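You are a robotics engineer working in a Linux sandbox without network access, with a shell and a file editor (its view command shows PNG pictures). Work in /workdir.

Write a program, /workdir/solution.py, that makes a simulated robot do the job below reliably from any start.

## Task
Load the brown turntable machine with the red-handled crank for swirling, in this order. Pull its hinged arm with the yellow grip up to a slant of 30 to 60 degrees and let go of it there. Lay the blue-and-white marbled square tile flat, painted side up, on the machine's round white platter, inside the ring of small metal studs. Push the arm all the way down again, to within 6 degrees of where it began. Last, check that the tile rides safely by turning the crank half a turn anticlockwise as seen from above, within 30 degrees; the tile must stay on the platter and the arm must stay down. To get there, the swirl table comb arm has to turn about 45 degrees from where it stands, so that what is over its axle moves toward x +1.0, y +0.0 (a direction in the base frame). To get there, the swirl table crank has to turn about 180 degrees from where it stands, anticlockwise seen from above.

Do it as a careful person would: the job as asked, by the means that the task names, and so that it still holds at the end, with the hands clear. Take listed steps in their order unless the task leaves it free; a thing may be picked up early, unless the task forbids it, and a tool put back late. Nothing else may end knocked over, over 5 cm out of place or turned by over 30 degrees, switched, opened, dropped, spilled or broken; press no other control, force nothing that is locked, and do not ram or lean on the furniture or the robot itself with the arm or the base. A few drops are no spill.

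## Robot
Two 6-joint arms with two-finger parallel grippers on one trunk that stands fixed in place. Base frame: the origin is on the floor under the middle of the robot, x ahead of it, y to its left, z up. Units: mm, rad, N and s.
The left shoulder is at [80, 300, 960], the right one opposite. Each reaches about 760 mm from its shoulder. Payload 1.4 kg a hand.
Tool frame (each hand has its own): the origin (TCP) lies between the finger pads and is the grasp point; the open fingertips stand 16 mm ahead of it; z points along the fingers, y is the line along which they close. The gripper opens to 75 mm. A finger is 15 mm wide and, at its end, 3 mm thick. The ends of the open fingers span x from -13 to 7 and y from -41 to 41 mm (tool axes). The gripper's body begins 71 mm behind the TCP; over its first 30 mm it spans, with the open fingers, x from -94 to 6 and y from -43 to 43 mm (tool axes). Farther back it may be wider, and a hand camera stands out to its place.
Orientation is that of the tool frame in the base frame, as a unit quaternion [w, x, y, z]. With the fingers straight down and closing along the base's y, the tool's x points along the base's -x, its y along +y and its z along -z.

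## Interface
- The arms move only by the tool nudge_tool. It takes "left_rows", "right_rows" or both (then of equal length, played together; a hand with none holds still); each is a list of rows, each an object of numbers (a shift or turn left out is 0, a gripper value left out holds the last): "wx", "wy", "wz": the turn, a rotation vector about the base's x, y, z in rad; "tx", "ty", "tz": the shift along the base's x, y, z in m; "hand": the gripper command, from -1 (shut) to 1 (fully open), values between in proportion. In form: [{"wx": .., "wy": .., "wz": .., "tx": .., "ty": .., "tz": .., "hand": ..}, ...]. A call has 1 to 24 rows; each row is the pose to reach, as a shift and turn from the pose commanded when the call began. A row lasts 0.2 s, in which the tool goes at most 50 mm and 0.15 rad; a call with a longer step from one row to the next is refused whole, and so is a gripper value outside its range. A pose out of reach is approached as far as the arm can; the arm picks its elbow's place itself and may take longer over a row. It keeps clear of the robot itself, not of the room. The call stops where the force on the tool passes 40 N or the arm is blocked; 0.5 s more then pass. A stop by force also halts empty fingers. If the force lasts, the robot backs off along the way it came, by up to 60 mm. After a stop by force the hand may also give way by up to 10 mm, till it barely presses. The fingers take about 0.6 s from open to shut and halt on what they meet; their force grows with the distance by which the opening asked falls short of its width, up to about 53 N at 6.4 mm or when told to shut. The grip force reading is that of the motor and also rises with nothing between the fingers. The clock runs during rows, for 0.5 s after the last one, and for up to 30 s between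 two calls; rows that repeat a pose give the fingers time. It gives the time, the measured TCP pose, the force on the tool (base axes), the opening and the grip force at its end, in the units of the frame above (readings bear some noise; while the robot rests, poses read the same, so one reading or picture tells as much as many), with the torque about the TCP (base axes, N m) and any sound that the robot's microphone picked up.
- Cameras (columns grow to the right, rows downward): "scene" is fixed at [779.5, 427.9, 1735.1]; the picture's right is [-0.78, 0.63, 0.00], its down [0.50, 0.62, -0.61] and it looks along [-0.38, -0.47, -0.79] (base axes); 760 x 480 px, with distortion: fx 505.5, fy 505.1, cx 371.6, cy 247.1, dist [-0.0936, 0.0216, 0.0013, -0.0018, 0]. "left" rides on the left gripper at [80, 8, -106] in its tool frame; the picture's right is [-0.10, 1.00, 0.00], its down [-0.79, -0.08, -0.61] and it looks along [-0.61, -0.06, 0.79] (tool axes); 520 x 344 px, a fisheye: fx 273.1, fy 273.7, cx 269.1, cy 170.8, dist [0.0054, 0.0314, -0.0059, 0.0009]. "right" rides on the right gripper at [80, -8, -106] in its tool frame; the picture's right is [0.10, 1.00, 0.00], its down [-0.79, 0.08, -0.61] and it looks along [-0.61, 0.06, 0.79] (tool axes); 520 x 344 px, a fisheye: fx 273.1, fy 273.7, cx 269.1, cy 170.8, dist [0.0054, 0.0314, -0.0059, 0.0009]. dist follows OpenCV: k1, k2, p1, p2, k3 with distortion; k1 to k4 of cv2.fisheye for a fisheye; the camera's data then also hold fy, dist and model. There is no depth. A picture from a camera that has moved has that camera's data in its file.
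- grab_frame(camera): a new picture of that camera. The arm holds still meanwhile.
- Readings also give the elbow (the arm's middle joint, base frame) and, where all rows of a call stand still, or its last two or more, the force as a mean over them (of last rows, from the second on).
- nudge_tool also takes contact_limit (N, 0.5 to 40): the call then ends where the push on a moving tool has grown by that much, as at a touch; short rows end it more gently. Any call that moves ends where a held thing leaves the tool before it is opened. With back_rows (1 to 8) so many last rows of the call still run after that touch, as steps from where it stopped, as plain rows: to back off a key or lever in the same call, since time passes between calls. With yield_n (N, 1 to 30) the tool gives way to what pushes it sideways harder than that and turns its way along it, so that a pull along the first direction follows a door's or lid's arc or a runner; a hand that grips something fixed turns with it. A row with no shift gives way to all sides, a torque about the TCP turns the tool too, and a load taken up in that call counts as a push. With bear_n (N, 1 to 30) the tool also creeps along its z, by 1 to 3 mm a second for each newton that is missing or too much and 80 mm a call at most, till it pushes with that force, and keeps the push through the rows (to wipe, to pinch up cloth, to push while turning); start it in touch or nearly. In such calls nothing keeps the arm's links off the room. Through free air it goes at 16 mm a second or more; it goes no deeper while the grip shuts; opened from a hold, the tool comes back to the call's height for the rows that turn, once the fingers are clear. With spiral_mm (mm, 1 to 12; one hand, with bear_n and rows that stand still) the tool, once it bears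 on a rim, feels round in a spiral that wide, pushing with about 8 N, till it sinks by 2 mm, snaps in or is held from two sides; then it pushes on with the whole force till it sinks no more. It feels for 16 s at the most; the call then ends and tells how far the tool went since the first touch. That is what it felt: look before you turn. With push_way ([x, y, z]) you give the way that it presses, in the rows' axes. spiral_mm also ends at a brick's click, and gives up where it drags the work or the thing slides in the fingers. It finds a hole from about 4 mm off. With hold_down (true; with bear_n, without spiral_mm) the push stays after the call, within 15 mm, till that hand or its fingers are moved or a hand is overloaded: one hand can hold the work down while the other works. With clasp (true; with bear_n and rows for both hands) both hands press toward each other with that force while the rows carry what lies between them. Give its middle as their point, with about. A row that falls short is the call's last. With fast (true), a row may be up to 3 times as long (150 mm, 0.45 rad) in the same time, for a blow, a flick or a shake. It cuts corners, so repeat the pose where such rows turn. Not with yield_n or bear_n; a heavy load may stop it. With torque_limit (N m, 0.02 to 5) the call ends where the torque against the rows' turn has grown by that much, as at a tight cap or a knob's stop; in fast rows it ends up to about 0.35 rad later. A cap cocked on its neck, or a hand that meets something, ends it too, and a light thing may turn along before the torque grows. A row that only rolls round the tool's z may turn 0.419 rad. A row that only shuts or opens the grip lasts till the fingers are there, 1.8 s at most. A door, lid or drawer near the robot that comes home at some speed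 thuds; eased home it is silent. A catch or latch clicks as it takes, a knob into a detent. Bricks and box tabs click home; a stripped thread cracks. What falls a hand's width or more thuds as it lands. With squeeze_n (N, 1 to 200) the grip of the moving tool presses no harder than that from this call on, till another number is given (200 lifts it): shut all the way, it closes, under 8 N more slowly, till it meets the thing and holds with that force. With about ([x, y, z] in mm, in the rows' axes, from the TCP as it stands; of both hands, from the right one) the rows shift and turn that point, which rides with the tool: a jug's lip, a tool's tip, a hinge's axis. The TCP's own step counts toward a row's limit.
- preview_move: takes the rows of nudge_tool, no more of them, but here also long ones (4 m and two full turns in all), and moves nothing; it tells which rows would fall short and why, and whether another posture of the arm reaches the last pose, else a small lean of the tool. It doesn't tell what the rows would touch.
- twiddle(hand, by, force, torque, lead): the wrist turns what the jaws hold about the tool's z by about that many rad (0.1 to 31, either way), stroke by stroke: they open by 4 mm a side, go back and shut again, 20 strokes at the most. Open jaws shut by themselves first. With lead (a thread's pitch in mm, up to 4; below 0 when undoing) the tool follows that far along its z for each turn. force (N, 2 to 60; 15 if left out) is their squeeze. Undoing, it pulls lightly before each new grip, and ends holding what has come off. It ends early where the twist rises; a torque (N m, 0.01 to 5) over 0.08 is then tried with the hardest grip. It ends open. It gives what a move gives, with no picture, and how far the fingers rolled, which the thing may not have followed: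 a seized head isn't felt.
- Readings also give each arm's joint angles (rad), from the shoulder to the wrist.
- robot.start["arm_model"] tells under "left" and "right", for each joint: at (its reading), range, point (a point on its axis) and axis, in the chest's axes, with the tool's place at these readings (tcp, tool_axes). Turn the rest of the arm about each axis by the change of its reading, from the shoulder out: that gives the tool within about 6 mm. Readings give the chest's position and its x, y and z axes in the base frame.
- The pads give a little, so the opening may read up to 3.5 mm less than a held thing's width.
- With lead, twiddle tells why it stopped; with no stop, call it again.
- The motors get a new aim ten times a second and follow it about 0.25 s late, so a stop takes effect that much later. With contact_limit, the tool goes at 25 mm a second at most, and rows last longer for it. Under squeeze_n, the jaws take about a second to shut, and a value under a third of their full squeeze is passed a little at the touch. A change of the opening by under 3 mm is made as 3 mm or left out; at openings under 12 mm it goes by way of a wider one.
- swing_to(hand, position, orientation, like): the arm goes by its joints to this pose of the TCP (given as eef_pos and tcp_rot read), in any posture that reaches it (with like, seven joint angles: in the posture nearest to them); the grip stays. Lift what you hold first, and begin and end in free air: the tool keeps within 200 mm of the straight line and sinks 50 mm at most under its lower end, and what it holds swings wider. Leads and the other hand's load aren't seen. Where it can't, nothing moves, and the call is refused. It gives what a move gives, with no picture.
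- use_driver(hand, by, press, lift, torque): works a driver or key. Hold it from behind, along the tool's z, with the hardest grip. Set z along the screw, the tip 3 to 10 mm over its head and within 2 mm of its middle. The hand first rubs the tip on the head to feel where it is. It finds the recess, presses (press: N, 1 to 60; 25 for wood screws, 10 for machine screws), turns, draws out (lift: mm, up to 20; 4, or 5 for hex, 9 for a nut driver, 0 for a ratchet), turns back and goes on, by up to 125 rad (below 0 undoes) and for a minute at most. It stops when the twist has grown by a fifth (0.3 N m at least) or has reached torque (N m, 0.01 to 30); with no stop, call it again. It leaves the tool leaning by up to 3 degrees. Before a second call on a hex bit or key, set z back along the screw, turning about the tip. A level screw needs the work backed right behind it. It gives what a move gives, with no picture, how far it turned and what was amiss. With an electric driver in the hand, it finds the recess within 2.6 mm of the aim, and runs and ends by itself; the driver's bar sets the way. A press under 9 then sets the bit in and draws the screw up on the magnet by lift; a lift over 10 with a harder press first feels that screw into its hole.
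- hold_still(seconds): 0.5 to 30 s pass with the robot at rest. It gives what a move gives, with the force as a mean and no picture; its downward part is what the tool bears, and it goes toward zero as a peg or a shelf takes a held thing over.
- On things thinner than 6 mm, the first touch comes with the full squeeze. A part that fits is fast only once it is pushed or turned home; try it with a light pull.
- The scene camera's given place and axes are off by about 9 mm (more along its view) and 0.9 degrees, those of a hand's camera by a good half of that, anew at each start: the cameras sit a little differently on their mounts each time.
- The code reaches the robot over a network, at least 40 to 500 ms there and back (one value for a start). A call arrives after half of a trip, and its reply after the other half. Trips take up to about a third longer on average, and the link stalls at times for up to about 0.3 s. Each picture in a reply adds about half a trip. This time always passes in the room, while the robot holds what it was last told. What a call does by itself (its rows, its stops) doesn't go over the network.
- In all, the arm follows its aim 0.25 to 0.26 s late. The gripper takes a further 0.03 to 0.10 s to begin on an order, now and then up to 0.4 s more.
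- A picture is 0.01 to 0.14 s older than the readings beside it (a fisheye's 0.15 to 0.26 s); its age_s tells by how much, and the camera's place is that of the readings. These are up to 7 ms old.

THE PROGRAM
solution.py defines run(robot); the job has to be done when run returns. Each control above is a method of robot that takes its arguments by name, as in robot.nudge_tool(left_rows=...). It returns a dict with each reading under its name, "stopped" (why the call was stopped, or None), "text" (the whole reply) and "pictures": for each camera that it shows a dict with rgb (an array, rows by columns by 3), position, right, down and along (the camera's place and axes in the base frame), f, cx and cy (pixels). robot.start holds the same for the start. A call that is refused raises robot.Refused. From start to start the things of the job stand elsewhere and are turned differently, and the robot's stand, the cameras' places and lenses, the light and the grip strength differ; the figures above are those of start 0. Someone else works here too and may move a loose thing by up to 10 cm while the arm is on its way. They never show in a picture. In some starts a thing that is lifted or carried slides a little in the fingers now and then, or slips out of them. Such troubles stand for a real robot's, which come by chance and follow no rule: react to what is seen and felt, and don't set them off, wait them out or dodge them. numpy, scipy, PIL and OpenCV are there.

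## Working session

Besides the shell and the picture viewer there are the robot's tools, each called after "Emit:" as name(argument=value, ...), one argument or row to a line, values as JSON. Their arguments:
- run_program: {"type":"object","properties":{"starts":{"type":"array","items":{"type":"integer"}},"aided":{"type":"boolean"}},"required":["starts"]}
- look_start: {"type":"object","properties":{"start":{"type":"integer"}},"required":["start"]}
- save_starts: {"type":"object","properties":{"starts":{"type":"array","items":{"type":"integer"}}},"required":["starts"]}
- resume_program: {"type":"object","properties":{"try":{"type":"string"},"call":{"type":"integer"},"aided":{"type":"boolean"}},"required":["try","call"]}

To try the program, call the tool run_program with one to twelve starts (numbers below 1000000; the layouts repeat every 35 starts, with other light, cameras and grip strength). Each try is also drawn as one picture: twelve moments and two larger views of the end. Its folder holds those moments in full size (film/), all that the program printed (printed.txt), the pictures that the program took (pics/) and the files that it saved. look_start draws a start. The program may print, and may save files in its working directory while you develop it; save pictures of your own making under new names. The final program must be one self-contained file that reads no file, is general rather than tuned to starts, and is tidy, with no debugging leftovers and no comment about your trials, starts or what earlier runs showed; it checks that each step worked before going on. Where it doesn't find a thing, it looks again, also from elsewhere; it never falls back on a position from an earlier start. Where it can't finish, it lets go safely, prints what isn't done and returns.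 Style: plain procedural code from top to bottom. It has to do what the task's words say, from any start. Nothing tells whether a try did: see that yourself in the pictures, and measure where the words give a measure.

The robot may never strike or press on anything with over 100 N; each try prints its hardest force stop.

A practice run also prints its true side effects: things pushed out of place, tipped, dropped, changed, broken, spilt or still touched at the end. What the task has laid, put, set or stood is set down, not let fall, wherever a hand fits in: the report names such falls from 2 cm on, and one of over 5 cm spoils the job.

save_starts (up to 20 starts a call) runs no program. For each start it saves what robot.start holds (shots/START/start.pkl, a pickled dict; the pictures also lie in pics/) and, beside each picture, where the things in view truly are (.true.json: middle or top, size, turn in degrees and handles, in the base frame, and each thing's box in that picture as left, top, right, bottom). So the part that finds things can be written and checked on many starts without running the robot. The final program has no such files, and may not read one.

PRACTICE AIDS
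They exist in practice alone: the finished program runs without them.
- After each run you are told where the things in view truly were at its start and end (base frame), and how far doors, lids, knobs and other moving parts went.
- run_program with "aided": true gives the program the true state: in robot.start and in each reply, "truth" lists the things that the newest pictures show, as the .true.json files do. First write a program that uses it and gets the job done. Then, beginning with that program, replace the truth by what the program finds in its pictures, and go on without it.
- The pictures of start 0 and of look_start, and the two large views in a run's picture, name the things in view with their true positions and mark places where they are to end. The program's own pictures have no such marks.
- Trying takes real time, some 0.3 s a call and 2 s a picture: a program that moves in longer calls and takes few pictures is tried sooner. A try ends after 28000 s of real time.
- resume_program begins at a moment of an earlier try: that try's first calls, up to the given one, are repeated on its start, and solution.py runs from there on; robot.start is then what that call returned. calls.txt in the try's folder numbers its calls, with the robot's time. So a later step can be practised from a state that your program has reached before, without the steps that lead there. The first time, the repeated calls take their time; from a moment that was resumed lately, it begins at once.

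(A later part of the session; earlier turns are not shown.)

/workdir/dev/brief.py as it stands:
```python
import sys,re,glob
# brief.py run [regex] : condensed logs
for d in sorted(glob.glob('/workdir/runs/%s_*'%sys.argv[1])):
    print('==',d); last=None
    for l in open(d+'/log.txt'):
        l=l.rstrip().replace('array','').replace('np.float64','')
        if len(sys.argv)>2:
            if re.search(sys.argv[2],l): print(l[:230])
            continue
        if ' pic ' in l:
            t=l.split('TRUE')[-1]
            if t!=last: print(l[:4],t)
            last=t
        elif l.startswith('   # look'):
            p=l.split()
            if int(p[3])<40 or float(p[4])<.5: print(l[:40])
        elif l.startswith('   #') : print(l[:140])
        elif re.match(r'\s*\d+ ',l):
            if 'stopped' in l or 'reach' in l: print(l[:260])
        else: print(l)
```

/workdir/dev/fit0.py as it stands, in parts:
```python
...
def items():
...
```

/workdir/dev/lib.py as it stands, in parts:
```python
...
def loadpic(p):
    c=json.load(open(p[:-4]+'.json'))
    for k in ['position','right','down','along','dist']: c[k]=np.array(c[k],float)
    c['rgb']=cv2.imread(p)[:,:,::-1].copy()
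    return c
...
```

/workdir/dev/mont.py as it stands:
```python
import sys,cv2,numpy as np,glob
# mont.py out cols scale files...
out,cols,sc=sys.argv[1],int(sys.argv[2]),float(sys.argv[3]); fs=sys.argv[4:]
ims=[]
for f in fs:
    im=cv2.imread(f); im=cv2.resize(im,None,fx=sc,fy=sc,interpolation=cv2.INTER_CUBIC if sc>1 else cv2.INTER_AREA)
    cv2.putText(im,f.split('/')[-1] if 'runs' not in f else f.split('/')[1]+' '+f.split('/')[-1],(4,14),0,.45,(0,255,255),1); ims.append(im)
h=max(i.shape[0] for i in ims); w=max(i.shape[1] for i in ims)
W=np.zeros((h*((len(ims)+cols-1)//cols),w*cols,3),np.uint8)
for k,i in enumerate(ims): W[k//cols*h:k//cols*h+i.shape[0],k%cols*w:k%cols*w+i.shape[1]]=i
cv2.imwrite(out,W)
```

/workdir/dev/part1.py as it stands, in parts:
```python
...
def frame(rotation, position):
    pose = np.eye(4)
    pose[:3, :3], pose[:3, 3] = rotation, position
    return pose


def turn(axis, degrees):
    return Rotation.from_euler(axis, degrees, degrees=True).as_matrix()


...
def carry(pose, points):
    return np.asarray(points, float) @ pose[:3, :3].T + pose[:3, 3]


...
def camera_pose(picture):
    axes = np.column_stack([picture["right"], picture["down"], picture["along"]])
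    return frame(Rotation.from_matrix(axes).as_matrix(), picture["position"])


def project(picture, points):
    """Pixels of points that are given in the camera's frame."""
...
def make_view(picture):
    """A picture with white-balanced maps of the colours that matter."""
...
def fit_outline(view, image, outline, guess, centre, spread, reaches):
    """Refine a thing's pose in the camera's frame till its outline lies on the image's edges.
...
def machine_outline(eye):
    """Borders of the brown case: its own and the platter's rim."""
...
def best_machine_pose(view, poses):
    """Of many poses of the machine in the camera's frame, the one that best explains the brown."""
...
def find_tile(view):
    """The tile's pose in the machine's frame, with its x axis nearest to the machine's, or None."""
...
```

Emit:
run_program(
  starts=[1,3,4,5,7,8,9,10,15,17],
  aided=true,
)

```text
start 1: the program ran to its end; ended at 215 s after 152 calls; force stops 0; side effects: none; picture: runs/008_start1/film.png
truly, at the start (base frame, mm): swirl table comb arm middle [616.0, 50.0, 982.0], turned to -0.0 degrees (shut 0.0, open 95.0); ceramic tile middle [423.0, 270.0, 887.0], turned -180.0 degrees; swirl table platter top top [560.0, 50.0, 925.0], turned -90.0 degrees; swirl table crank middle [460.0, -181.0, 935.0], turned to 0.0 degrees (shut 0.0, open 360.0); spin art machine power switch middle [358.0, 430.0, 943.0], turned to -0.0 degrees (shut 0.0, open 50.0); swirl table platter middle [560.0, 50.0, 919.0], turned to 0.0 degrees (shut 0.0, open 360.0); tilt table deck middle [568.0, -500.0, 1008.0], turned to 0.0 degrees (shut 0.0, open 28.0); spin art machine platter middle [600.0, 550.0, 1033.0], turned to 0.0 degrees (shut 0.0, open 360.0)
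truly, at the end (base frame, mm): swirl table comb arm middle [616.0, 50.0, 982.0], turned to -0.0 degrees (shut 0.0, open 95.0); ceramic tile middle [560.0, 56.0, 928.0], turned -103.0 degrees; swirl table platter top top [560.0, 50.0, 925.0], turned -4.0 degrees; swirl table crank middle [461.0, -163.0, 935.0], turned to 173.0 degrees (shut 0.0, open 360.0); swirl table platter middle [560.0, 50.0, 919.0], turned to 86.5 degrees (shut 0.0, open 360.0); spin art machine power switch middle [358.0, 430.0, 943.0], turned to -0.0 degrees (shut 0.0, open 50.0); spin art machine speed dial middle [359.0, 550.0, 948.0], turned to 0.0 degrees (shut 0.0, open 120.0); spin art machine lid middle [594.0, 549.0, 1076.0], turned to -0.0 degrees (shut 0.0, open 100.0); spin art machine platter middle [600.0, 550.0, 1033.0], turned to 0.0 degrees (shut 0.0, open 360.0); tilt table deck middle [568.0, -500.0, 1008.0], turned to 0.0 degrees (shut 0.0, open 28.0)
truly, parts that move: swirl table comb arm turns from 0 (shut) to 95 (open) degrees: -0 at the start, -0 to 44.8 on the way, -0 at the end; swirl table crank turns from 0 (shut) to 360 (open) degrees: 0 at the start, -0.6 to 173 on the way, 173 at the end; spin art machine power switch turns from 0 (shut) to 50 (open) degrees: -0 at the start, -0 to -0 on the way, -0 at the end; swirl table platter turns from 0 (shut) to 360 (open) degrees: 0 at the start, -0.3 to 86.5 on the way, 86.5 at the end; tilt table deck turns from 0 (shut) to 28 (open) degrees: 0 at the start, 0 to 0 on the way, 0 at the end; spin art machine platter turns from 0 (shut) to 360 (open) degrees: 0 at the start, 0 to 0 on the way, 0 at the end; spin art machine lid turns from 0 (shut) to 100 (open) degrees: -0 at the start, -0 to -0 on the way, -0 at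 the end; spin art machine speed dial turns from 0 (shut) to 120 (open) degrees: 0 at the start, 0 to 0 on the way, 0 at the end

start 3: the program ran to its end; ended at 206 s after 166 calls; force stops 0; side effects: none; picture: runs/008_start3/film.png
truly, at the start (base frame, mm): swirl table comb arm middle [666.0, 100.0, 982.0], turned to -0.0 degrees (shut 0.0, open 95.0); ceramic tile middle [486.0, 320.0, 887.0], turned -180.0 degrees; swirl table platter top top [610.0, 100.0, 925.0], turned -90.0 degrees; swirl table crank middle [510.0, -131.0, 935.0], turned to 0.0 degrees (shut 0.0, open 360.0); spin art machine power switch middle [408.0, 480.0, 943.0], turned to -0.0 degrees (shut 0.0, open 50.0); spin art machine speed dial middle [409.0, 600.0, 948.0], turned to 0.0 degrees (shut 0.0, open 120.0); tilt table deck middle [618.0, -450.0, 1008.0], turned to 0.0 degrees (shut 0.0, open 28.0); swirl table platter middle [610.0, 100.0, 919.0], turned to 0.0 degrees (shut 0.0, open 360.0)
truly, at the end (base frame, mm): swirl table comb arm middle [666.0, 100.0, 982.0], turned to -0.0 degrees (shut 0.0, open 95.0); ceramic tile middle [613.0, 89.0, 928.0], turned -101.0 degrees; swirl table platter top top [610.0, 100.0, 925.0], turned -1.0 degrees; swirl table crank middle [510.0, -113.0, 935.0], turned to 178.1 degrees (shut 0.0, open 360.0); swirl table platter middle [610.0, 100.0, 919.0], turned to 89.0 degrees (shut 0.0, open 360.0); spin art machine power switch middle [408.0, 480.0, 943.0], turned to -0.0 degrees (shut 0.0, open 50.0); spin art machine speed dial middle [409.0, 600.0, 948.0], turned to 0.0 degrees (shut 0.0, open 120.0); spin art machine lid middle [644.0, 599.0, 1076.0], turned to -0.0 degrees (shut 0.0, open 100.0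); spin art machine platter middle [650.0, 600.0, 1033.0], turned to 0.0 degrees (shut 0.0, open 360.0); tilt table deck middle [618.0, -450.0, 1008.0], turned to 0.0 degrees (shut 0.0, open 28.0)
truly, parts that move: swirl table comb arm turns from 0 (shut) to 95 (open) degrees: -0 at the start, -0 to 46.2 on the way, -0 at the end; swirl table crank turns from 0 (shut) to 360 (open) degrees: 0 at the start, -0.1 to 178.1 on the way, 178.1 at the end; spin art machine power switch turns from 0 (shut) to 50 (open) degrees: -0 at the start, -0 to -0 on the way, -0 at the end; spin art machine speed dial turns from 0 (shut) to 120 (open) degrees: 0 at the start, 0 to 0 on the way, 0 at the end; tilt table deck turns from 0 (shut) to 28 (open) degrees: 0 at the start, 0 to 0 on the way, 0 at the end; swirl table platter turns from 0 (shut) to 360 (open) degrees: 0 at the start, -0.1 to 89.1 on the way, 89 at the end; spin art machine lid turns from 0 (shut) to 100 (open) degrees: -0 at the start, -0 to -0 on the way, -0 at the end; spin art machine platter turns from 0 (shut) to 360 (open) degrees: 0 at the start, 0 to 0 on the way, 0 at the end

start 4: the program ran to its end; ended at 200 s after 156 calls; force stops 0; side effects: none; picture: runs/008_start4/film.png
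truly, at the start (base frame, mm): swirl table comb arm middle [616.0, 50.0, 982.0], turned to -0.0 degrees (shut 0.0, open 95.0); ceramic tile middle [419.0, 270.0, 887.0], turned -180.0 degrees; swirl table platter top top [560.0, 50.0, 925.0], turned -90.0 degrees; swirl table crank middle [460.0, -181.0, 935.0], turned to 0.0 degrees (shut 0.0, open 360.0); spin art machine power switch middle [358.0, 430.0, 943.0], turned to -0.0 degrees (shut 0.0, open 50.0); swirl table platter middle [560.0, 50.0, 919.0], turned to 0.0 degrees (shut 0.0, open 360.0); tilt table deck middle [568.0, -500.0, 1008.0], turned to 0.0 degrees (shut 0.0, open 28.0)
truly, at the end (base frame, mm): swirl table comb arm middle [616.0, 50.0, 982.0], turned to -0.0 degrees (shut 0.0, open 95.0); ceramic tile middle [560.0, 44.0, 928.0], turned -107.0 degrees; swirl table platter top top [560.0, 50.0, 925.0], turned -2.0 degrees; swirl table crank middle [461.0, -163.0, 935.0], turned to 176.1 degrees (shut 0.0, open 360.0); swirl table platter middle [560.0, 50.0, 919.0], turned to 88.0 degrees (shut 0.0, open 360.0); spin art machine power switch middle [358.0, 430.0, 943.0], turned to -0.0 degrees (shut 0.0, open 50.0); spin art machine speed dial middle [359.0, 550.0, 948.0], turned to 0.0 degrees (shut 0.0, open 120.0); spin art machine lid middle [594.0, 549.0, 1076.0], turned to -0.0 degrees (shut 0.0, open 100.0); spin art machine platter middle [600.0, 550.0, 1033.0], turned to 0.0 degrees (shut 0.0, open 360.0); tilt table deck middle [568.0, -500.0, 1008.0], turned to 0.0 degrees (shut 0.0, open 28.0)
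truly, parts that move: swirl table comb arm turns from 0 (shut) to 95 (open) degrees: -0 at the start, -0 to 42.4 on the way, -0 at the end; swirl table crank turns from 0 (shut) to 360 (open) degrees: 0 at the start, -0.1 to 176.1 on the way, 176.1 at the end; spin art machine power switch turns from 0 (shut) to 50 (open) degrees: -0 at the start, -0 to -0 on the way, -0 at the end; swirl table platter turns from 0 (shut) to 360 (open) degrees: 0 at the start, 0 to 88 on the way, 88 at the end; tilt table deck turns from 0 (shut) to 28 (open) degrees: 0 at the start, 0 to 0 on the way, 0 at the end; spin art machine lid turns from 0 (shut) to 100 (open) degrees: -0 at the start, -0 to -0 on the way, -0 at the end; spin art machine platter turns from 0 (shut) to 360 (open) degrees: 0 at the start, 0 to 0 on the way, 0 at the end; spin art machine speed dial turns from 0 (shut) to 120 (open) degrees: 0 at the start, 0 to 0 on the way, 0 at the end

start 5: the program ran to its end; ended at 218 s after 166 calls; force stops 0; side effects: none; picture: runs/008_start5/film.png
truly, at the start (base frame, mm): swirl table comb arm middle [616.0, 100.0, 982.0], turned to -0.0 degrees (shut 0.0, open 95.0); ceramic tile middle [442.0, 320.0, 887.0], turned -180.0 degrees; swirl table platter top top [560.0, 100.0, 925.0], turned -90.0 degrees; swirl table crank middle [460.0, -131.0, 935.0], turned to 0.0 degrees (shut 0.0, open 360.0); spin art machine power switch middle [358.0, 480.0, 943.0], turned to -0.0 degrees (shut 0.0, open 50.0); swirl table platter middle [560.0, 100.0, 919.0], turned to 0.0 degrees (shut 0.0, open 360.0); tilt table deck middle [568.0, -450.0, 1008.0], turned to 0.0 degrees (shut 0.0, open 28.0); spin art machine platter middle [600.0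, 600.0, 1033.0], turned to 0.0 degrees (shut 0.0, open 360.0)
truly, at the end (base frame, mm): swirl table comb arm middle [616.0, 100.0, 982.0], turned to -0.0 degrees (shut 0.0, open 95.0); ceramic tile middle [557.0, 99.0, 928.0], turned -102.0 degrees; swirl table platter top top [560.0, 100.0, 925.0], turned -1.0 degrees; swirl table crank middle [460.0, -113.0, 935.0], turned to 178.5 degrees (shut 0.0, open 360.0); swirl table platter middle [560.0, 100.0, 919.0], turned to 89.3 degrees (shut 0.0, open 360.0); spin art machine power switch middle [358.0, 480.0, 943.0], turned to -0.0 degrees (shut 0.0, open 50.0); spin art machine speed dial middle [359.0, 600.0, 948.0], turned to 0.0 degrees (shut 0.0, open 120.0); spin art machine lid middle [594.0, 599.0, 1076.0], turned to -0.0 degrees (shut 0.0, open 100.0); spin art machine platter middle [600.0, 600.0, 1033.0], turned to 0.0 degrees (shut 0.0, open 360.0); tilt table deck middle [568.0, -450.0, 1008.0], turned to 0.0 degrees (shut 0.0, open 28.0)
truly, parts that move: swirl table comb arm turns from 0 (shut) to 95 (open) degrees: -0 at the start, -0 to 44 on the way, -0 at the end; swirl table crank turns from 0 (shut) to 360 (open) degrees: 0 at the start, 0 to 178.5 on the way, 178.5 at the end; spin art machine power switch turns from 0 (shut) to 50 (open) degrees: -0 at the start, -0 to -0 on the way, -0 at the end; swirl table platter turns from 0 (shut) to 360 (open) degrees: 0 at the start, 0 to 89.3 on the way, 89.3 at the end; tilt table deck turns from 0 (shut) to 28 (open) degrees: 0 at the start, 0 to 0 on the way, 0 at the end; spin art machine platter turns from 0 (shut) to 360 (open) degrees: 0 at the start, 0 to 0 on the way, 0 at the end; spin art machine lid turns from 0 (shut) to 100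 (open) degrees: -0 at the start, -0 to -0 on the way, -0 at the end; spin art machine speed dial turns from 0 (shut) to 120 (open) degrees: 0 at the start, 0 to 0 on the way, 0 at the end

start 7: the program ran to its end; ended at 194 s after 156 calls; force stops 0; side effects: none; picture: runs/008_start7/film.png
truly, at the start (base frame, mm): swirl table comb arm middle [666.0, 100.0, 982.0], turned to -0.0 degrees (shut 0.0, open 95.0); ceramic tile middle [481.0, 320.0, 887.0], turned -180.0 degrees; swirl table platter top top [610.0, 100.0, 925.0], turned -90.0 degrees; swirl table crank middle [510.0, -131.0, 935.0], turned to 0.0 degrees (shut 0.0, open 360.0); spin art machine power switch middle [408.0, 480.0, 943.0], turned to -0.0 degrees (shut 0.0, open 50.0); spin art machine speed dial middle [409.0, 600.0, 948.0], turned to 0.0 degrees (shut 0.0, open 120.0); tilt table deck middle [618.0, -450.0, 1008.0], turned to 0.0 degrees (shut 0.0, open 28.0); swirl table platter middle [610.0, 100.0, 919.0], turned to 0.0 degrees (shut 0.0, open 360.0)
truly, at the end (base frame, mm): swirl table comb arm middle [666.0, 100.0, 982.0], turned to -0.0 degrees (shut 0.0, open 95.0); ceramic tile middle [609.0, 92.0, 928.0], turned -103.0 degrees; swirl table platter top top [610.0, 100.0, 925.0], turned -2.0 degrees; swirl table crank middle [511.0, -113.0, 935.0], turned to 175.1 degrees (shut 0.0, open 360.0); swirl table platter middle [610.0, 100.0, 919.0], turned to 87.6 degrees (shut 0.0, open 360.0); spin art machine power switch middle [408.0, 480.0, 943.0], turned to -0.0 degrees (shut 0.0, open 50.0); spin art machine speed dial middle [409.0, 600.0, 948.0], turned to 0.0 degrees (shut 0.0, open 120.0); spin art machine lid middle [644.0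, 599.0, 1076.0], turned to -0.0 degrees (shut 0.0, open 100.0); spin art machine platter middle [650.0, 600.0, 1033.0], turned to 0.0 degrees (shut 0.0, open 360.0); tilt table deck middle [618.0, -450.0, 1008.0], turned to 0.0 degrees (shut 0.0, open 28.0)
truly, parts that move: swirl table comb arm turns from 0 (shut) to 95 (open) degrees: -0 at the start, -0 to 42.6 on the way, -0 at the end; swirl table crank turns from 0 (shut) to 360 (open) degrees: 0 at the start, 0 to 175.1 on the way, 175.1 at the end; spin art machine power switch turns from 0 (shut) to 50 (open) degrees: -0 at the start, -0 to -0 on the way, -0 at the end; spin art machine speed dial turns from 0 (shut) to 120 (open) degrees: 0 at the start, 0 to 0 on the way, 0 at the end; tilt table deck turns from 0 (shut) to 28 (open) degrees: 0 at the start, 0 to 0 on the way, 0 at the end; swirl table platter turns from 0 (shut) to 360 (open) degrees: 0 at the start, 0 to 87.6 on the way, 87.6 at the end; spin art machine lid turns from 0 (shut) to 100 (open) degrees: -0 at the start, -0 to -0 on the way, -0 at the end; spin art machine platter turns from 0 (shut) to 360 (open) degrees: 0 at the start, 0 to 0 on the way, 0 at the end

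start 8: the program ran to its end; ended at 210 s after 159 calls; force stops 0; side effects: none; picture: runs/008_start8/film.png
truly, at the start (base frame, mm): swirl table comb arm middle [666.0, 0.0, 982.0], turned to -0.0 degrees (shut 0.0, open 95.0); ceramic tile middle [478.0, 220.0, 887.0], turned -180.0 degrees; swirl table platter top top [610.0, 0.0, 925.0], turned -90.0 degrees; swirl table crank middle [510.0, -231.0, 935.0], turned to 0.0 degrees (shut 0.0, open 360.0); spin art machine power switch middle [408.0, 380.0, 943.0], turned to -0.0 degrees (shut 0.0, open 50.0); spin art machine speed dial middle [409.0, 500.0, 948.0], turned to 0.0 degrees (shut 0.0, open 120.0); tilt table deck middle [618.0, -550.0, 1008.0], turned to 0.0 degrees (shut 0.0, open 28.0); spin art machine platter middle [650.0, 500.0, 1033.0], turned to 0.0 degrees (shut 0.0, open 360.0); swirl table platter middle [610.0, 0.0, 919.0], turned to 0.0 degrees (shut 0.0, open 360.0); spin art machine lid middle [644.0, 499.0, 1076.0], turned to -0.0 degrees (shut 0.0, open 100.0)
truly, at the end (base frame, mm): swirl table comb arm middle [666.0, 0.0, 982.0], turned to -0.0 degrees (shut 0.0, open 95.0); ceramic tile middle [609.0, 3.0, 928.0], turned -108.0 degrees; swirl table platter top top [610.0, 0.0, 925.0], turned -1.0 degrees; swirl table crank middle [510.0, -213.0, 935.0], turned to 178.7 degrees (shut 0.0, open 360.0); swirl table platter middle [610.0, 0.0, 919.0], turned to 89.3 degrees (shut 0.0, open 360.0); spin art machine power switch middle [408.0, 380.0, 943.0], turned to -0.0 degrees (shut 0.0, open 50.0); spin art machine speed dial middle [409.0, 500.0, 948.0], turned to 0.0 degrees (shut 0.0, open 120.0); spin art machine lid middle [644.0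, 499.0, 1076.0], turned to -0.0 degrees (shut 0.0, open 100.0); spin art machine platter middle [650.0, 500.0, 1033.0], turned to 0.0 degrees (shut 0.0, open 360.0); tilt table deck middle [618.0, -550.0, 1008.0], turned to 0.0 degrees (shut 0.0, open 28.0)
truly, parts that move: swirl table comb arm turns from 0 (shut) to 95 (open) degrees: -0 at the start, -0 to 43.9 on the way, -0 at the end; swirl table crank turns from 0 (shut) to 360 (open) degrees: 0 at the start, -0.5 to 178.8 on the way, 178.7 at the end; spin art machine power switch turns from 0 (shut) to 50 (open) degrees: -0 at the start, -0 to -0 on the way, -0 at the end; spin art machine speed dial turns from 0 (shut) to 120 (open) degrees: 0 at the start, 0 to 0 on the way, 0 at the end; tilt table deck turns from 0 (shut) to 28 (open) degrees: 0 at the start, 0 to 0 on the way, 0 at the end; spin art machine platter turns from 0 (shut) to 360 (open) degrees: 0 at the start, 0 to 0 on the way, 0 at the end; swirl table platter turns from 0 (shut) to 360 (open) degrees: 0 at the start, -0.3 to 89.4 on the way, 89.3 at the end; spin art machine lid turns from 0 (shut) to 100 (open) degrees: -0 at the start, -0 to -0 on the way, -0 at the end

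start 9: the program ran to its end; ended at 270 s after 176 calls; force stops 0; side effects: none; picture: runs/008_start9/film.png
truly, at the start (base frame, mm): swirl table comb arm middle [616.0, 50.0, 982.0], turned to -0.0 degrees (shut 0.0, open 95.0); ceramic tile middle [420.0, 270.0, 887.0], turned -180.0 degrees; swirl table platter top top [560.0, 50.0, 925.0], turned -90.0 degrees; swirl table crank middle [460.0, -181.0, 935.0], turned to 0.0 degrees (shut 0.0, open 360.0); spin art machine power switch middle [358.0, 430.0, 943.0], turned to -0.0 degrees (shut 0.0, open 50.0); swirl table platter middle [560.0, 50.0, 919.0], turned to 0.0 degrees (shut 0.0, open 360.0); tilt table deck middle [568.0, -500.0, 1008.0], turned to 0.0 degrees (shut 0.0, open 28.0)
truly, at the end (base frame, mm): swirl table comb arm middle [616.0, 50.0, 982.0], turned to -0.0 degrees (shut 0.0, open 95.0); ceramic tile middle [559.0, 45.0, 928.0], turned -104.0 degrees; swirl table platter top top [560.0, 50.0, 925.0], turned 0.0 degrees; swirl table crank middle [460.0, -163.0, 935.0], turned to 179.9 degrees (shut 0.0, open 360.0); swirl table platter middle [560.0, 50.0, 919.0], turned to 89.9 degrees (shut 0.0, open 360.0); spin art machine power switch middle [358.0, 430.0, 943.0], turned to -0.0 degrees (shut 0.0, open 50.0); spin art machine speed dial middle [359.0, 550.0, 948.0], turned to 0.0 degrees (shut 0.0, open 120.0); spin art machine lid middle [594.0, 549.0, 1076.0], turned to -0.0 degrees (shut 0.0, open 100.0); spin art machine platter middle [600.0, 550.0, 1033.0], turned to 0.0 degrees (shut 0.0, open 360.0); tilt table deck middle [568.0, -500.0, 1008.0], turned to 0.0 degrees (shut 0.0, open 28.0)
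truly, parts that move: swirl table comb arm turns from 0 (shut) to 95 (open) degrees: -0 at the start, -0 to 44.1 on the way, -0 at the end; swirl table crank turns from 0 (shut) to 360 (open) degrees: 0 at the start, -0.3 to 179.9 on the way, 179.9 at the end; spin art machine power switch turns from 0 (shut) to 50 (open) degrees: -0 at the start, -0 to -0 on the way, -0 at the end; swirl table platter turns from 0 (shut) to 360 (open) degrees: 0 at the start, -0.1 to 89.9 on the way, 89.9 at the end; tilt table deck turns from 0 (shut) to 28 (open) degrees: 0 at the start, 0 to 0 on the way, 0 at the end; spin art machine lid turns from 0 (shut) to 100 (open) degrees: -0 at the start, -0 to -0 on the way, -0 at the end; spin art machine platter turns from 0 (shut) to 360 (open) degrees: 0 at the start, 0 to 0 on the way, 0 at the end; spin art machine speed dial turns from 0 (shut) to 120 (open) degrees: 0 at the start, 0 to 0 on the way, 0 at the end

start 10: the program ran to its end; ended at 258 s after 150 calls; force stops 0; side effects: none; picture: runs/008_start10/film.png
truly, at the start (base frame, mm): swirl table comb arm middle [666.0, 0.0, 982.0], turned to -0.0 degrees (shut 0.0, open 95.0); ceramic tile middle [456.0, 220.0, 887.0], turned -180.0 degrees; swirl table platter top top [610.0, 0.0, 925.0], turned -90.0 degrees; swirl table crank middle [510.0, -231.0, 935.0], turned to 0.0 degrees (shut 0.0, open 360.0); spin art machine speed dial middle [409.0, 500.0, 948.0], turned to 0.0 degrees (shut 0.0, open 120.0); tilt table deck middle [618.0, -550.0, 1008.0], turned to 0.0 degrees (shut 0.0, open 28.0); spin art machine platter middle [650.0, 500.0, 1033.0], turned to 0.0 degrees (shut 0.0, open 360.0); swirl table platter middle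 [610.0, 0.0, 919.0], turned to 0.0 degrees (shut 0.0, open 360.0); spin art machine lid middle [644.0, 499.0, 1076.0], turned to -0.0 degrees (shut 0.0, open 100.0)
truly, at the end (base frame, mm): swirl table comb arm middle [666.0, 0.0, 982.0], turned to 0.0 degrees (shut 0.0, open 95.0); ceramic tile middle [608.0, 1.0, 928.0], turned -107.0 degrees; swirl table platter top top [610.0, 0.0, 925.0], turned -1.0 degrees; swirl table crank middle [510.0, -213.0, 935.0], turned to 177.9 degrees (shut 0.0, open 360.0); swirl table platter middle [610.0, 0.0, 919.0], turned to 89.0 degrees (shut 0.0, open 360.0); spin art machine power switch middle [408.0, 380.0, 943.0], turned to -0.0 degrees (shut 0.0, open 50.0); spin art machine speed dial middle [409.0, 500.0, 948.0], turned to 0.0 degrees (shut 0.0, open 120.0); spin art machine lid middle [644.0, 499.0, 1076.0], turned to -0.0 degrees (shut 0.0, open 100.0); spin art machine platter middle [650.0, 500.0, 1033.0], turned to 0.0 degrees (shut 0.0, open 360.0); tilt table deck middle [618.0, -550.0, 1008.0], turned to 0.0 degrees (shut 0.0, open 28.0)
truly, parts that move: swirl table comb arm turns from 0 (shut) to 95 (open) degrees: -0 at the start, -0 to 44.1 on the way, 0 at the end; swirl table crank turns from 0 (shut) to 360 (open) degrees: 0 at the start, -0.3 to 177.9 on the way, 177.9 at the end; spin art machine speed dial turns from 0 (shut) to 120 (open) degrees: 0 at the start, 0 to 0 on the way, 0 at the end; tilt table deck turns from 0 (shut) to 28 (open) degrees: 0 at the start, 0 to 0 on the way, 0 at the end; spin art machine platter turns from 0 (shut) to 360 (open) degrees: 0 at the start, 0 to 0 on the way, 0 at the end; swirl table platter turns from 0 (shut) to 360 (open) degrees: 0 at the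 start, -0.2 to 89 on the way, 89 at the end; spin art machine lid turns from 0 (shut) to 100 (open) degrees: -0 at the start, -0 to -0 on the way, -0 at the end; spin art machine power switch turns from 0 (shut) to 50 (open) degrees: -0 at the start, -0 to -0 on the way, -0 at the end

start 15: the program ran to its end; ended at 197 s after 153 calls; force stops 0; side effects: none; picture: runs/008_start15/film.png
truly, at the start (base frame, mm): swirl table comb arm middle [666.0, 100.0, 982.0], turned to -0.0 degrees (shut 0.0, open 95.0); ceramic tile middle [480.0, 319.0, 887.0], turned -88.0 degrees; swirl table platter top top [610.0, 100.0, 925.0], turned -90.0 degrees; swirl table crank middle [510.0, -131.0, 935.0], turned to 0.0 degrees (shut 0.0, open 360.0); spin art machine power switch middle [408.0, 480.0, 943.0], turned to -0.0 degrees (shut 0.0, open 50.0); spin art machine speed dial middle [409.0, 600.0, 948.0], turned to 0.0 degrees (shut 0.0, open 120.0); swirl table platter middle [610.0, 100.0, 919.0], turned to 0.0 degrees (shut 0.0, open 360.0); tilt table deck middle [618.0, -450.0, 1008.0], turned to 0.0 degrees (shut 0.0, open 28.0)
truly, at the end (base frame, mm): swirl table comb arm middle [666.0, 100.0, 982.0], turned to -0.0 degrees (shut 0.0, open 95.0); ceramic tile middle [611.0, 103.0, 928.0], turned -12.0 degrees; swirl table platter top top [610.0, 100.0, 925.0], turned -1.0 degrees; swirl table crank middle [510.0, -113.0, 935.0], turned to 177.3 degrees (shut 0.0, open 360.0); swirl table platter middle [610.0, 100.0, 919.0], turned to 88.7 degrees (shut 0.0, open 360.0); spin art machine power switch middle [408.0, 480.0, 943.0], turned to -0.0 degrees (shut 0.0, open 50.0); spin art machine speed dial middle [409.0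, 600.0, 948.0], turned to 0.0 degrees (shut 0.0, open 120.0); spin art machine lid middle [644.0, 599.0, 1076.0], turned to -0.0 degrees (shut 0.0, open 100.0); spin art machine platter middle [650.0, 600.0, 1033.0], turned to 0.0 degrees (shut 0.0, open 360.0); tilt table deck middle [618.0, -450.0, 1008.0], turned to 0.0 degrees (shut 0.0, open 28.0)
truly, parts that move: swirl table comb arm turns from 0 (shut) to 95 (open) degrees: -0 at the start, -0 to 43.8 on the way, -0 at the end; swirl table crank turns from 0 (shut) to 360 (open) degrees: 0 at the start, 0 to 177.3 on the way, 177.3 at the end; spin art machine power switch turns from 0 (shut) to 50 (open) degrees: -0 at the start, -0 to -0 on the way, -0 at the end; spin art machine speed dial turns from 0 (shut) to 120 (open) degrees: 0 at the start, 0 to 0 on the way, 0 at the end; swirl table platter turns from 0 (shut) to 360 (open) degrees: 0 at the start, 0 to 88.7 on the way, 88.7 at the end; tilt table deck turns from 0 (shut) to 28 (open) degrees: 0 at the start, 0 to 0 on the way, 0 at the end; spin art machine lid turns from 0 (shut) to 100 (open) degrees: -0 at the start, -0 to -0 on the way, -0 at the end; spin art machine platter turns from 0 (shut) to 360 (open) degrees: 0 at the start, 0 to 0 on the way, 0 at the end

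start 17: the program ran to its end; ended at 102 s after 85 calls; force stops 0; side effects: none; picture: runs/008_start17/film.png
truly, at the start (base frame, mm): swirl table comb arm middle [666.0, 50.0, 982.0], turned to -0.0 degrees (shut 0.0, open 95.0); ceramic tile middle [427.0, 270.0, 887.0], turned -88.0 degrees; swirl table platter top top [610.0, 50.0, 925.0], turned -90.0 degrees; swirl table crank middle [510.0, -181.0, 935.0], turned to 0.0 degrees (shut 0.0, open 360.0); spin art machine power switch middle [408.0, 430.0, 943.0], turned to -0.0 degrees (shut 0.0, open 50.0); spin art machine speed dial middle [409.0, 550.0, 948.0], turned to 0.0 degrees (shut 0.0, open 120.0); tilt table deck middle [618.0, -500.0, 1008.0], turned to 0.0 degrees (shut 0.0, open 28.0); swirl table platter middle [610.0, 50.0, 919.0], turned to 0.0 degrees (shut 0.0, open 360.0)
truly, at the end (base frame, mm): swirl table comb arm middle [701.0, 50.0, 1062.0], turned to 41.7 degrees (shut 0.0, open 95.0); ceramic tile middle [609.0, 44.0, 928.0], turned -101.0 degrees; swirl table platter top top [610.0, 50.0, 925.0], turned -90.0 degrees; swirl table crank middle [510.0, -181.0, 935.0], turned to -0.0 degrees (shut 0.0, open 360.0); swirl table platter middle [610.0, 50.0, 919.0], turned to -0.0 degrees (shut 0.0, open 360.0); tilt table deck middle [618.0, -500.0, 1008.0], turned to 0.0 degrees (shut 0.0, open 28.0)
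truly, parts that move: swirl table comb arm turns from 0 (shut) to 95 (open) degrees: -0 at the start, -0 to 41.9 on the way, 41.7 at the end; swirl table crank turns from 0 (shut) to 360 (open) degrees: 0 at the start, 0 to 0 on the way, -0 at the end; spin art machine power switch turns from 0 (shut) to 50 (open) degrees: -0 at the start, -0 to -0 on the way, -0 at the end; spin art machine speed dial turns from 0 (shut) to 120 (open) degrees: 0 at the start, 0 to 0 on the way, 0 at the end; tilt table deck turns from 0 (shut) to 28 (open) degrees: 0 at the start, 0 to 0 on the way, 0 at the end; swirl table platter turns from 0 (shut) to 360 (open) degrees: 0 at the start, 0 to 0 on the way, -0 at the end; spin art machine platter turns from 0 (shut) to 360 (open) degrees: 0 at the start, 0 to 0 on the way, 0 at the end; spin art machine lid turns from 0 (shut) to 100 (open) degrees: -0 at the start, -0 to -0 on the way, -0 at the end
EXC Trouble('tile elsewhere')
```

```bash
cd /workdir && cat > dev/tiles.py <<'E'
import sys,re,glob
# one line per try: true tile track (x,y,z,yaw,tilt) and estimates
for d in sorted(glob.glob('/workdir/runs/%s_*'%sys.argv[1])):
    out=[];last=None
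    for l in open(d+'/log.txt'):
        n=re.findall(r'-?\d+\.?\d*',l.replace('float64',''))
        if ' pic ' in l and 'TRUE tile (' in l:
            t=[int(float(x)) for x in n[1:6]]; t[3]=(t[3]+45)%90-45
            if t!=last and float(n[-1])<20: out.append('%s:%d,%d,%d/%d/%d'%(n[0],*t))
            last=t
        elif l.startswith('   # tile'):
            out.append('[None]' if 'None' in l else '[%d,%d,%d/%d]'%(*[round(float(x)) for x in n[:3]],round(float(n[5]))))
        elif 'stopped' in l: out.append('<%s %s>'%(n[0],l[l.index('stopped'):][:70].strip()))
        elif 'joint' in l: out.append('<%s REACH>'%n[0])
        elif 'Trouble' in l and ':' in l or 'Error' in l: out.append(l.strip()[-80:])
    print(d.split('_')[-1],' '.join(out))
E
python3 dev/tiles.py 008; ls runs/008_start17/pics/*.png | tail -8 | tr '\n' ' '; tail -22 runs/008_start17/log.txt | head -12 | cut -c1-170
```

```text
start1 3:-137,220,-38/0/0 [-138,220,-37/0] 36:-203,221,-39/0/5 42:-204,221,-39/0/8 [-206,222,-39/0] [-206,223,-39/0] 56:-193,219,-19/1/23 61:-177,217,68/0/42 65:7,-1,58/-3/41 69:2,0,18/-8/17 72:5,-1,8/-9/5 75:6,0,3/-10/0 [8,0,3/-11]
start10 3:-154,220,-38/0/0 [-155,220,-37/0] 34:-202,219,-39/0/5 40:-203,219,-39/0/5 [-204,220,-39/0] [-205,219,-39/1] 52:-193,218,-20/0/21 57:-175,218,69/0/41 61:3,0,60/-16/42 65:-2,3,16/-16/15 68:1,2,10/-16/8 71:1,2,3/-16/0 [2,2,4/-16]
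start15 3:-130,219,-38/2/0 [-130,219,-38/2] 37:-203,220,-39/1/5 43:-204,220,-39/0/8 [-205,221,-38/0] [-205,222,-40/0] 55:-193,219,-18/1/23 60:-177,219,70/0/42 64:10,-3,61/-10/41 68:3,-2,19/-10/19 71:3,-1,8/-11/5 74:3,-1,3/-11/0 [4,-1,4/-11]
start17 3:-183,220,-38/2/5 [-185,220,-37/2] 39:-201,222,-39/1/5 [-203,222,-38/0] [-201,221,-42/0] 59:-191,220,-21/1/20 64:-171,219,67/0/42 68:2,-8,57/-12/42 72:-4,-5,15/-12/13 75:-1,-5,6/-11/3 78:-1,-6,3/-11/0 [-42,8,3/-12] <run_path>.Trouble: tile elsewhere
start3 3:-124,220,-38/0/0 [-125,220,-37/0] 43:-202,221,-39/1/5 [-204,222,-37/0] [-201,221,-40/0] 61:-192,221,-19/1/21 66:-175,220,70/0/43 70:-2,-6,65/-11/42 74:-11,-4,20/-10/20 77:-10,-4,12/-10/10 80:-11,-3,3/-10/0 [-10,-4,4/-10]
start4 3:-141,220,-38/0/0 [-142,220,-37/0] 38:-201,221,-39/0/5 44:-202,221,-39/0/5 [-204,221,-38/0] [-204,222,-40/0] 58:-192,219,-19/1/22 63:-177,218,69/0/41 67:3,-2,64/-14/41 71:-7,1,20/-15/19 74:-5,0,12/-15/9 77:-6,0,3/-15/0 [-6,0,4/-16]
start5 3:-118,220,-38/0/0 [-119,220,-37/0] 36:-200,220,-39/0/5 [-201,221,-38/0] [-203,224,-38/-1] 54:-188,219,-19/0/22 59:-173,219,68/0/41 63:5,2,63/-9/41 67:-3,3,20/-10/19 70:-1,2,12/-11/10 73:-1,3,3/-11/0 [0,2,4/-12]
start7 3:-129,220,-38/0/0 [-130,220,-38/0] 39:-203,220,-39/0/5 45:-204,220,-39/0/8 [-205,220,-39/0] [-204,220,-41/0] 59:-194,219,-19/0/22 64:-178,218,68/0/42 68:0,-2,64/-11/42 72:-8,0,20/-11/20 75:-7,1,10/-10/8 78:-8,1,3/-10/0 [-6,1,4/-11]
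start8 3:-132,220,-38/0/0 [-133,220,-37/0] 40:-198,220,-39/0/5 46:-199,220,-39/0/5 [-200,221,-38/0] [-199,220,-40/0] 58:-189,219,-20/1/21 63:-171,217,67/0/42 67:5,1,61/-15/42 71:1,0,19/-16/19 74:2,1,10/-16/8 77:3,1,3/-17/0 [4,0,4/-17]
start9 3:-140,220,-38/0/0 [-141,220,-37/0] 38:-201,220,-39/0/5 44:-202,220,-39/0/5 [-203,220,-38/0] [-202,220,-40/0] 57:-190,218,-18/1/24 62:-174,217,71/0/42 66:3,-3,66/-14/42 70:-7,0,21/-14/21 73:-5,0,12/-14/9 76:-5,1,3/-14/0 [-4,0,4/-15]
runs/008_start17/pics/071_left.png runs/008_start17/pics/077_left.png runs/008_start17/pics/082_left.png runs/008_start17/pics/087_left.png runs/008_start17/pics/090_left.png runs/008_start17/pics/094_left.png runs/008_start17/pics/101_left.png runs/008_start17/pics/102_scene.png  75 pic left TRUE tile (array([-1., -5.,  6.]), -101.0, 3) comb 41.7 crank -0.0
 76  91.8 l lay_tile/load_tile       n 9 lead[-3.2  0.4  1.6] -> [-58.2  19.3  44.4] F[ 5.4 -3.6  0.5] gap 74.7 0N  
 78 pic left TRUE tile (array([-1., -6.,  3.]), -101.0, 0) comb 41.7 crank -0.0
 79  94.3 l travel/lay_tile/load_til n 4 lead[ 0.9 -0.4 11.8] -> [-72.   22.   91.2] F[ 0.   1.2 -1.4] gap 74.9 0N  
 80  95.3 l set_fingers/load_tile    n 2 lead[ 0.5 -0.1  8.2] -> [-71.9  21.9  91.3] F[ 1.   0.1 -1.7] gap 74.9 0N  
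 81  99.4 l travel/search_tile/load_ n18 lead[-2.   0.5 -1.9] -> [-198.   169.5   96.9] F[ 1.  -1.2  0. ] gap 74.9 0N  
 82 101.2 l travel/see_tile/search_t n 6 lead[ 1.7 -4.4  0.8] -> [-91.8  44.4  99.2] F[0.3 0.1 0.2] gap 74.9 0N  
 84 pic left TRUE tile (array([-1., -6.,  3.]), -101.0, 0) comb 41.7 crank -0.0
   # look left 19 0.13 rot [-0.4 -3.4 -1.9] pos [-7.6 17.   1.2] mount [  76.6    9.2 -107.2]
   # tile (array([-42.4,   7.6,   2.7]), array([  1.1,  12.1, -11.5]))
 85 pic scene TRUE tile (array([-1., -6.,  3.]), -101.0, 0) comb 41.7 crank -0.0
Traceback (most recent call last):
```

```bash
cd /workdir && grep -n '# look\|# close_in' runs/008_start17/log.txt | cut -c1-140; python3 dev/brief.py 008 '# look' | awk '{if($1=="=="){printf "\n%s:", substr($2,index($2,"start"))} else printf " %s%s/%s", substr($3,1,1), $4, $5}'; echo;  python3 dev/brief.py 008 '# close_in' | sed 's/.*close_in//; s/[() ]//g' | tr '\n' ' ' | sed 's/==/\n/g'; cd runs/008_start17/pics; python3 /workdir/dev/mont.py /tmp/m1.png 3 0.9 101_left.png 087_left.png 090_left.png
```

```text
8:   # look left 121 0.68 rot [ 0.4 -3.2 -2. ] pos [-7.2 18.5  0.5] mount [  76.5    9.2 -107.4]
12:   # close_in (-1.0, array([0.8, 3.6, 1.1]))
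25:   # look left 121 0.72 rot [ 0.2 -3.6 -2.3] pos [-6.9 17.  -2.9] mount [  76.6    9.2 -107.2]
30:   # look left 99 0.77 rot [ 0.3 -3.5 -2.2] pos [-5.3 18.  -6.2] mount [  76.6    9.2 -107.2]
45:   # look left 94 0.77 rot [ 0.2 -3.5 -1.9] pos [-4.8 20.3 -7.2] mount [  76.6    9.2 -107.2]
50:   # look left 56 0.54 rot [-0.4 -3.4 -1.9] pos [-7.6 17.   1.2] mount [  76.6    9.2 -107.2]
79:   # look left 19 0.13 rot [-0.4 -3.4 -1.9] pos [-7.6 17.   1.2] mount [  76.6    9.2 -107.2]

start1: l118/0.69 l137/0.74 l125/0.83 l110/0.77 l55/0.51 l108/0.73 l129/0.73 l129/0.71 r111/0.64 r98/0.57 r106/0.61 r103/0.6
start10: l113/0.67 l125/0.73 l113/0.8 l97/0.77 l54/0.47 l105/0.71 l117/0.7 l120/0.68 r106/0.62 r100/0.58 r109/0.64 r104/0.61
start15: l128/0.72 l130/0.74 l108/0.74 l102/0.77 l64/0.59 l113/0.78 l123/0.72 l123/0.7 r106/0.61 r103/0.6 r110/0.64 r107/0.62
start17: l121/0.68 l121/0.72 l99/0.77 l94/0.77 l56/0.54 l19/0.13
start3: l137/0.75 l129/0.74 l106/0.8 l117/0.84 l65/0.67 l101/0.72 l127/0.75 l119/0.75 l120/0.7 l124/0.73 r102/0.63 r98/0.58 r106/0.62 r104/0.61
start4: l129/0.69 l134/0.74 l125/0.82 l115/0.8 l69/0.59 l118/0.77 l129/0.72 l129/0.71 r115/0.66 r101/0.58 r109/0.63 r108/0.63
start5: l107/0.66 l129/0.72 l117/0.8 l103/0.79 l54/0.55 l109/0.74 l122/0.71 l118/0.68 l122/0.7 r108/0.65 r99/0.59 r104/0.62 r103/0.61
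start7: l131/0.7 l134/0.73 l111/0.75 l111/0.77 l60/0.5 l114/0.75 l130/0.73 l131/0.73 r108/0.64 r100/0.57 r106/0.61 r106/0.61
start8: l123/0.7 l134/0.74 l124/0.83 l106/0.78 l64/0.55 l117/0.74 l124/0.71 l128/0.71 r107/0.62 r99/0.57 r107/0.61 r105/0.6
start9: l133/0.74 l129/0.73 l122/0.85 l101/0.78 l64/0.59 l107/0.75 l124/0.74 l123/0.7 r104/0.59 r99/0.56 r108/0.62 r108/0.62 r105/0.6

/workdir/runs/008_start1 -1.0,[-0.9,-3.,9.1] None -1.0,[-0.,-2.3,0.6] 59.0,[-0.7,-3.9,-0.2] 117.0,[-0.4,-3.8,0.4] 
/workdir/runs/008_start10 -1.0,[-0.6,-2.4,7.3] 44.5,[-3.8,3.2,11.1] 0.0,[-1.,-4.6,1.5] 54.0,[-2.,-5.2,0.1] 118.0,[-1.8,-4.3,-0.3] 
/workdir/runs/008_start15 -1.0,[0.2,0.7,3.9] None -1.0,[-0.9,0.4,-1.9] 60.0,[-0.8,-2.6,-1.] 116.0,[-0.9,-3.8,-0.8] 
/workdir/runs/008_start17 -1.0,[0.8,3.6,1.1] 
/workdir/runs/008_start3 -1.0,[0.5,5.4,-1.4] None 0.0,[0.5,-2.1,1.2] 59.0,[0.4,-3.8,1.2] 112.0,[0.3,-4.3,1.6] 
/workdir/runs/008_start4 -1.0,[-1.,-3.1,8.5] None -1.0,[0.3,-6.2,2.9] 60.0,[-0.9,-6.8,0.6] 117.0,[-1.3,-5.8,-0.2] 
/workdir/runs/008_start5 -1.0,[-1.5,-3.8,15.2] None 2.5,[-1.9,-5.,11.5] 0.0,[0.2,-1.2,0.5] 59.0,[0.2,-1.7,0.6] 113.0,[-0.2,-3.2,0.2] 
/workdir/runs/008_start7 -1.0,[0.7,3.8,1.8] 43.0,[-0.3,1.4,1.3] 0.0,[1.5,-3.7,3.9] 61.0,[0.4,-3.9,1.6] 120.0,[-0.1,-4.2,0.6] 
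/workdir/runs/008_start8 -1.0,[-1.1,-3.5,7.6] None -1.0,[-1.5,-4.6,0.4] 51.0,[-2.5,-5.5,-0.6] 112.0,[-2.5,-4.6,-1.1] 
/workdir/runs/008_start9 -1.0,[-0.2,-1.4,2.4] 43.5,[-1.,0.1,3.3] 1.0,[-1.4,-3.1,-1.5] 58.0,[-2.2,-4.8,-2.1] 105.0,[-0.9,-4.4,-1.7] 140.0,[-0.4,-4.2,-0.6] 
```

View /tmp/m1.png

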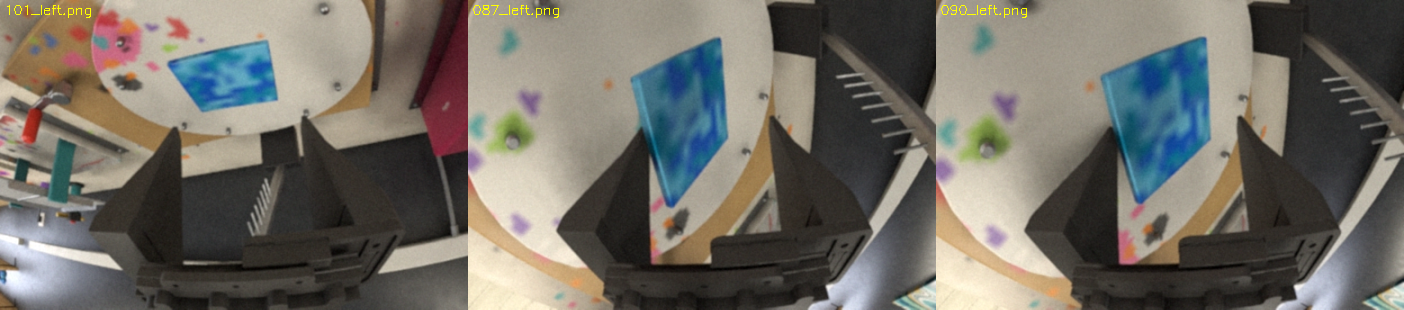

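```bash
cd /workdir/dev && cat > t17.py <<'E'
import lib,json
exec(open('part1.py').read())
np.set_printoptions(precision=1,suppress=True)
print(open('/workdir/runs/008_start17/log.txt').readline())
p=lib.loadpic('/workdir/runs/008_start17/pics/101_left.png'); print({k:v for k,v in p.items() if k!='rgb'})
v=make_view(p)
M=frame(np.eye(3),[610,50,925])
eye=np.linalg.inv(M)@camera_pose(p); print(eye)
guess=np.linalg.inv(eye)
steps=np.arange(-14,15,2)
turns=turn("xyz",[(a,b,c) for a in steps for b in steps for c in steps[4:-4]])
g=best_machine_pose(v,np.array([frame(t,np.zeros(3)) for t in turns])@guess)
pose,agree,share=fit_outline(v,v['brown'],machine_outline,g,eye[:3,3],[.08]*3+[30]*3,(24,18,14,10,6,4,3))
e=np.linalg.inv(pose); print(agree,share,e[:3,3]-eye[:3,3],np.degrees(Rotation.from_matrix(e[:3,:3]@eye[:3,:3].T).as_rotvec()))
v['eye']=e; print(find_tile(v))
im=np.hstack([p['rgb'],np.dstack([v['brown']*255]*3).astype(np.uint8)]).copy()
for q in project(v,carry(pose,machine_outline(e[:3,3])[0])): cv2.circle(im,tuple(int(x) for x in q),1,(0,255,0),-1)
cv2.imwrite('/tmp/m1.png',im[:,:,::-1])
E
python3 t17.py
```

```text
   # machine [605.4  67.7 912.6]

{'position': array([ 413.8,  140.1, 1074. ]), 'right': array([0.4, 0.9, 0. ]), 'down': array([ 0.4, -0.2,  0.9]), 'along': array([ 0.8, -0.3, -0.5]), 'f': 273.1, 'cx': 269.1, 'cy': 170.8, 'fy': 273.7, 'dist': array([ 0.,  0., -0.,  0.]), 'model': 'fisheye', 'age_s': 0.167}
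[[   0.4    0.4    0.8 -196.2]
 [   0.9   -0.2   -0.3   90.1]
 [   0.     0.9   -0.5  149. ]
 [   0.     0.     0.     1. ]]
120 0.7407407407407407 [ 1.7 -0.5 19. ] [-2.3 -7.6 -1.3]
[[ 1.   0.2  0.   0.7]
 [-0.2  1.  -0.  -5.3]
 [-0.  -0.   1.   3.7]
 [ 0.   0.   0.   1. ]]
```

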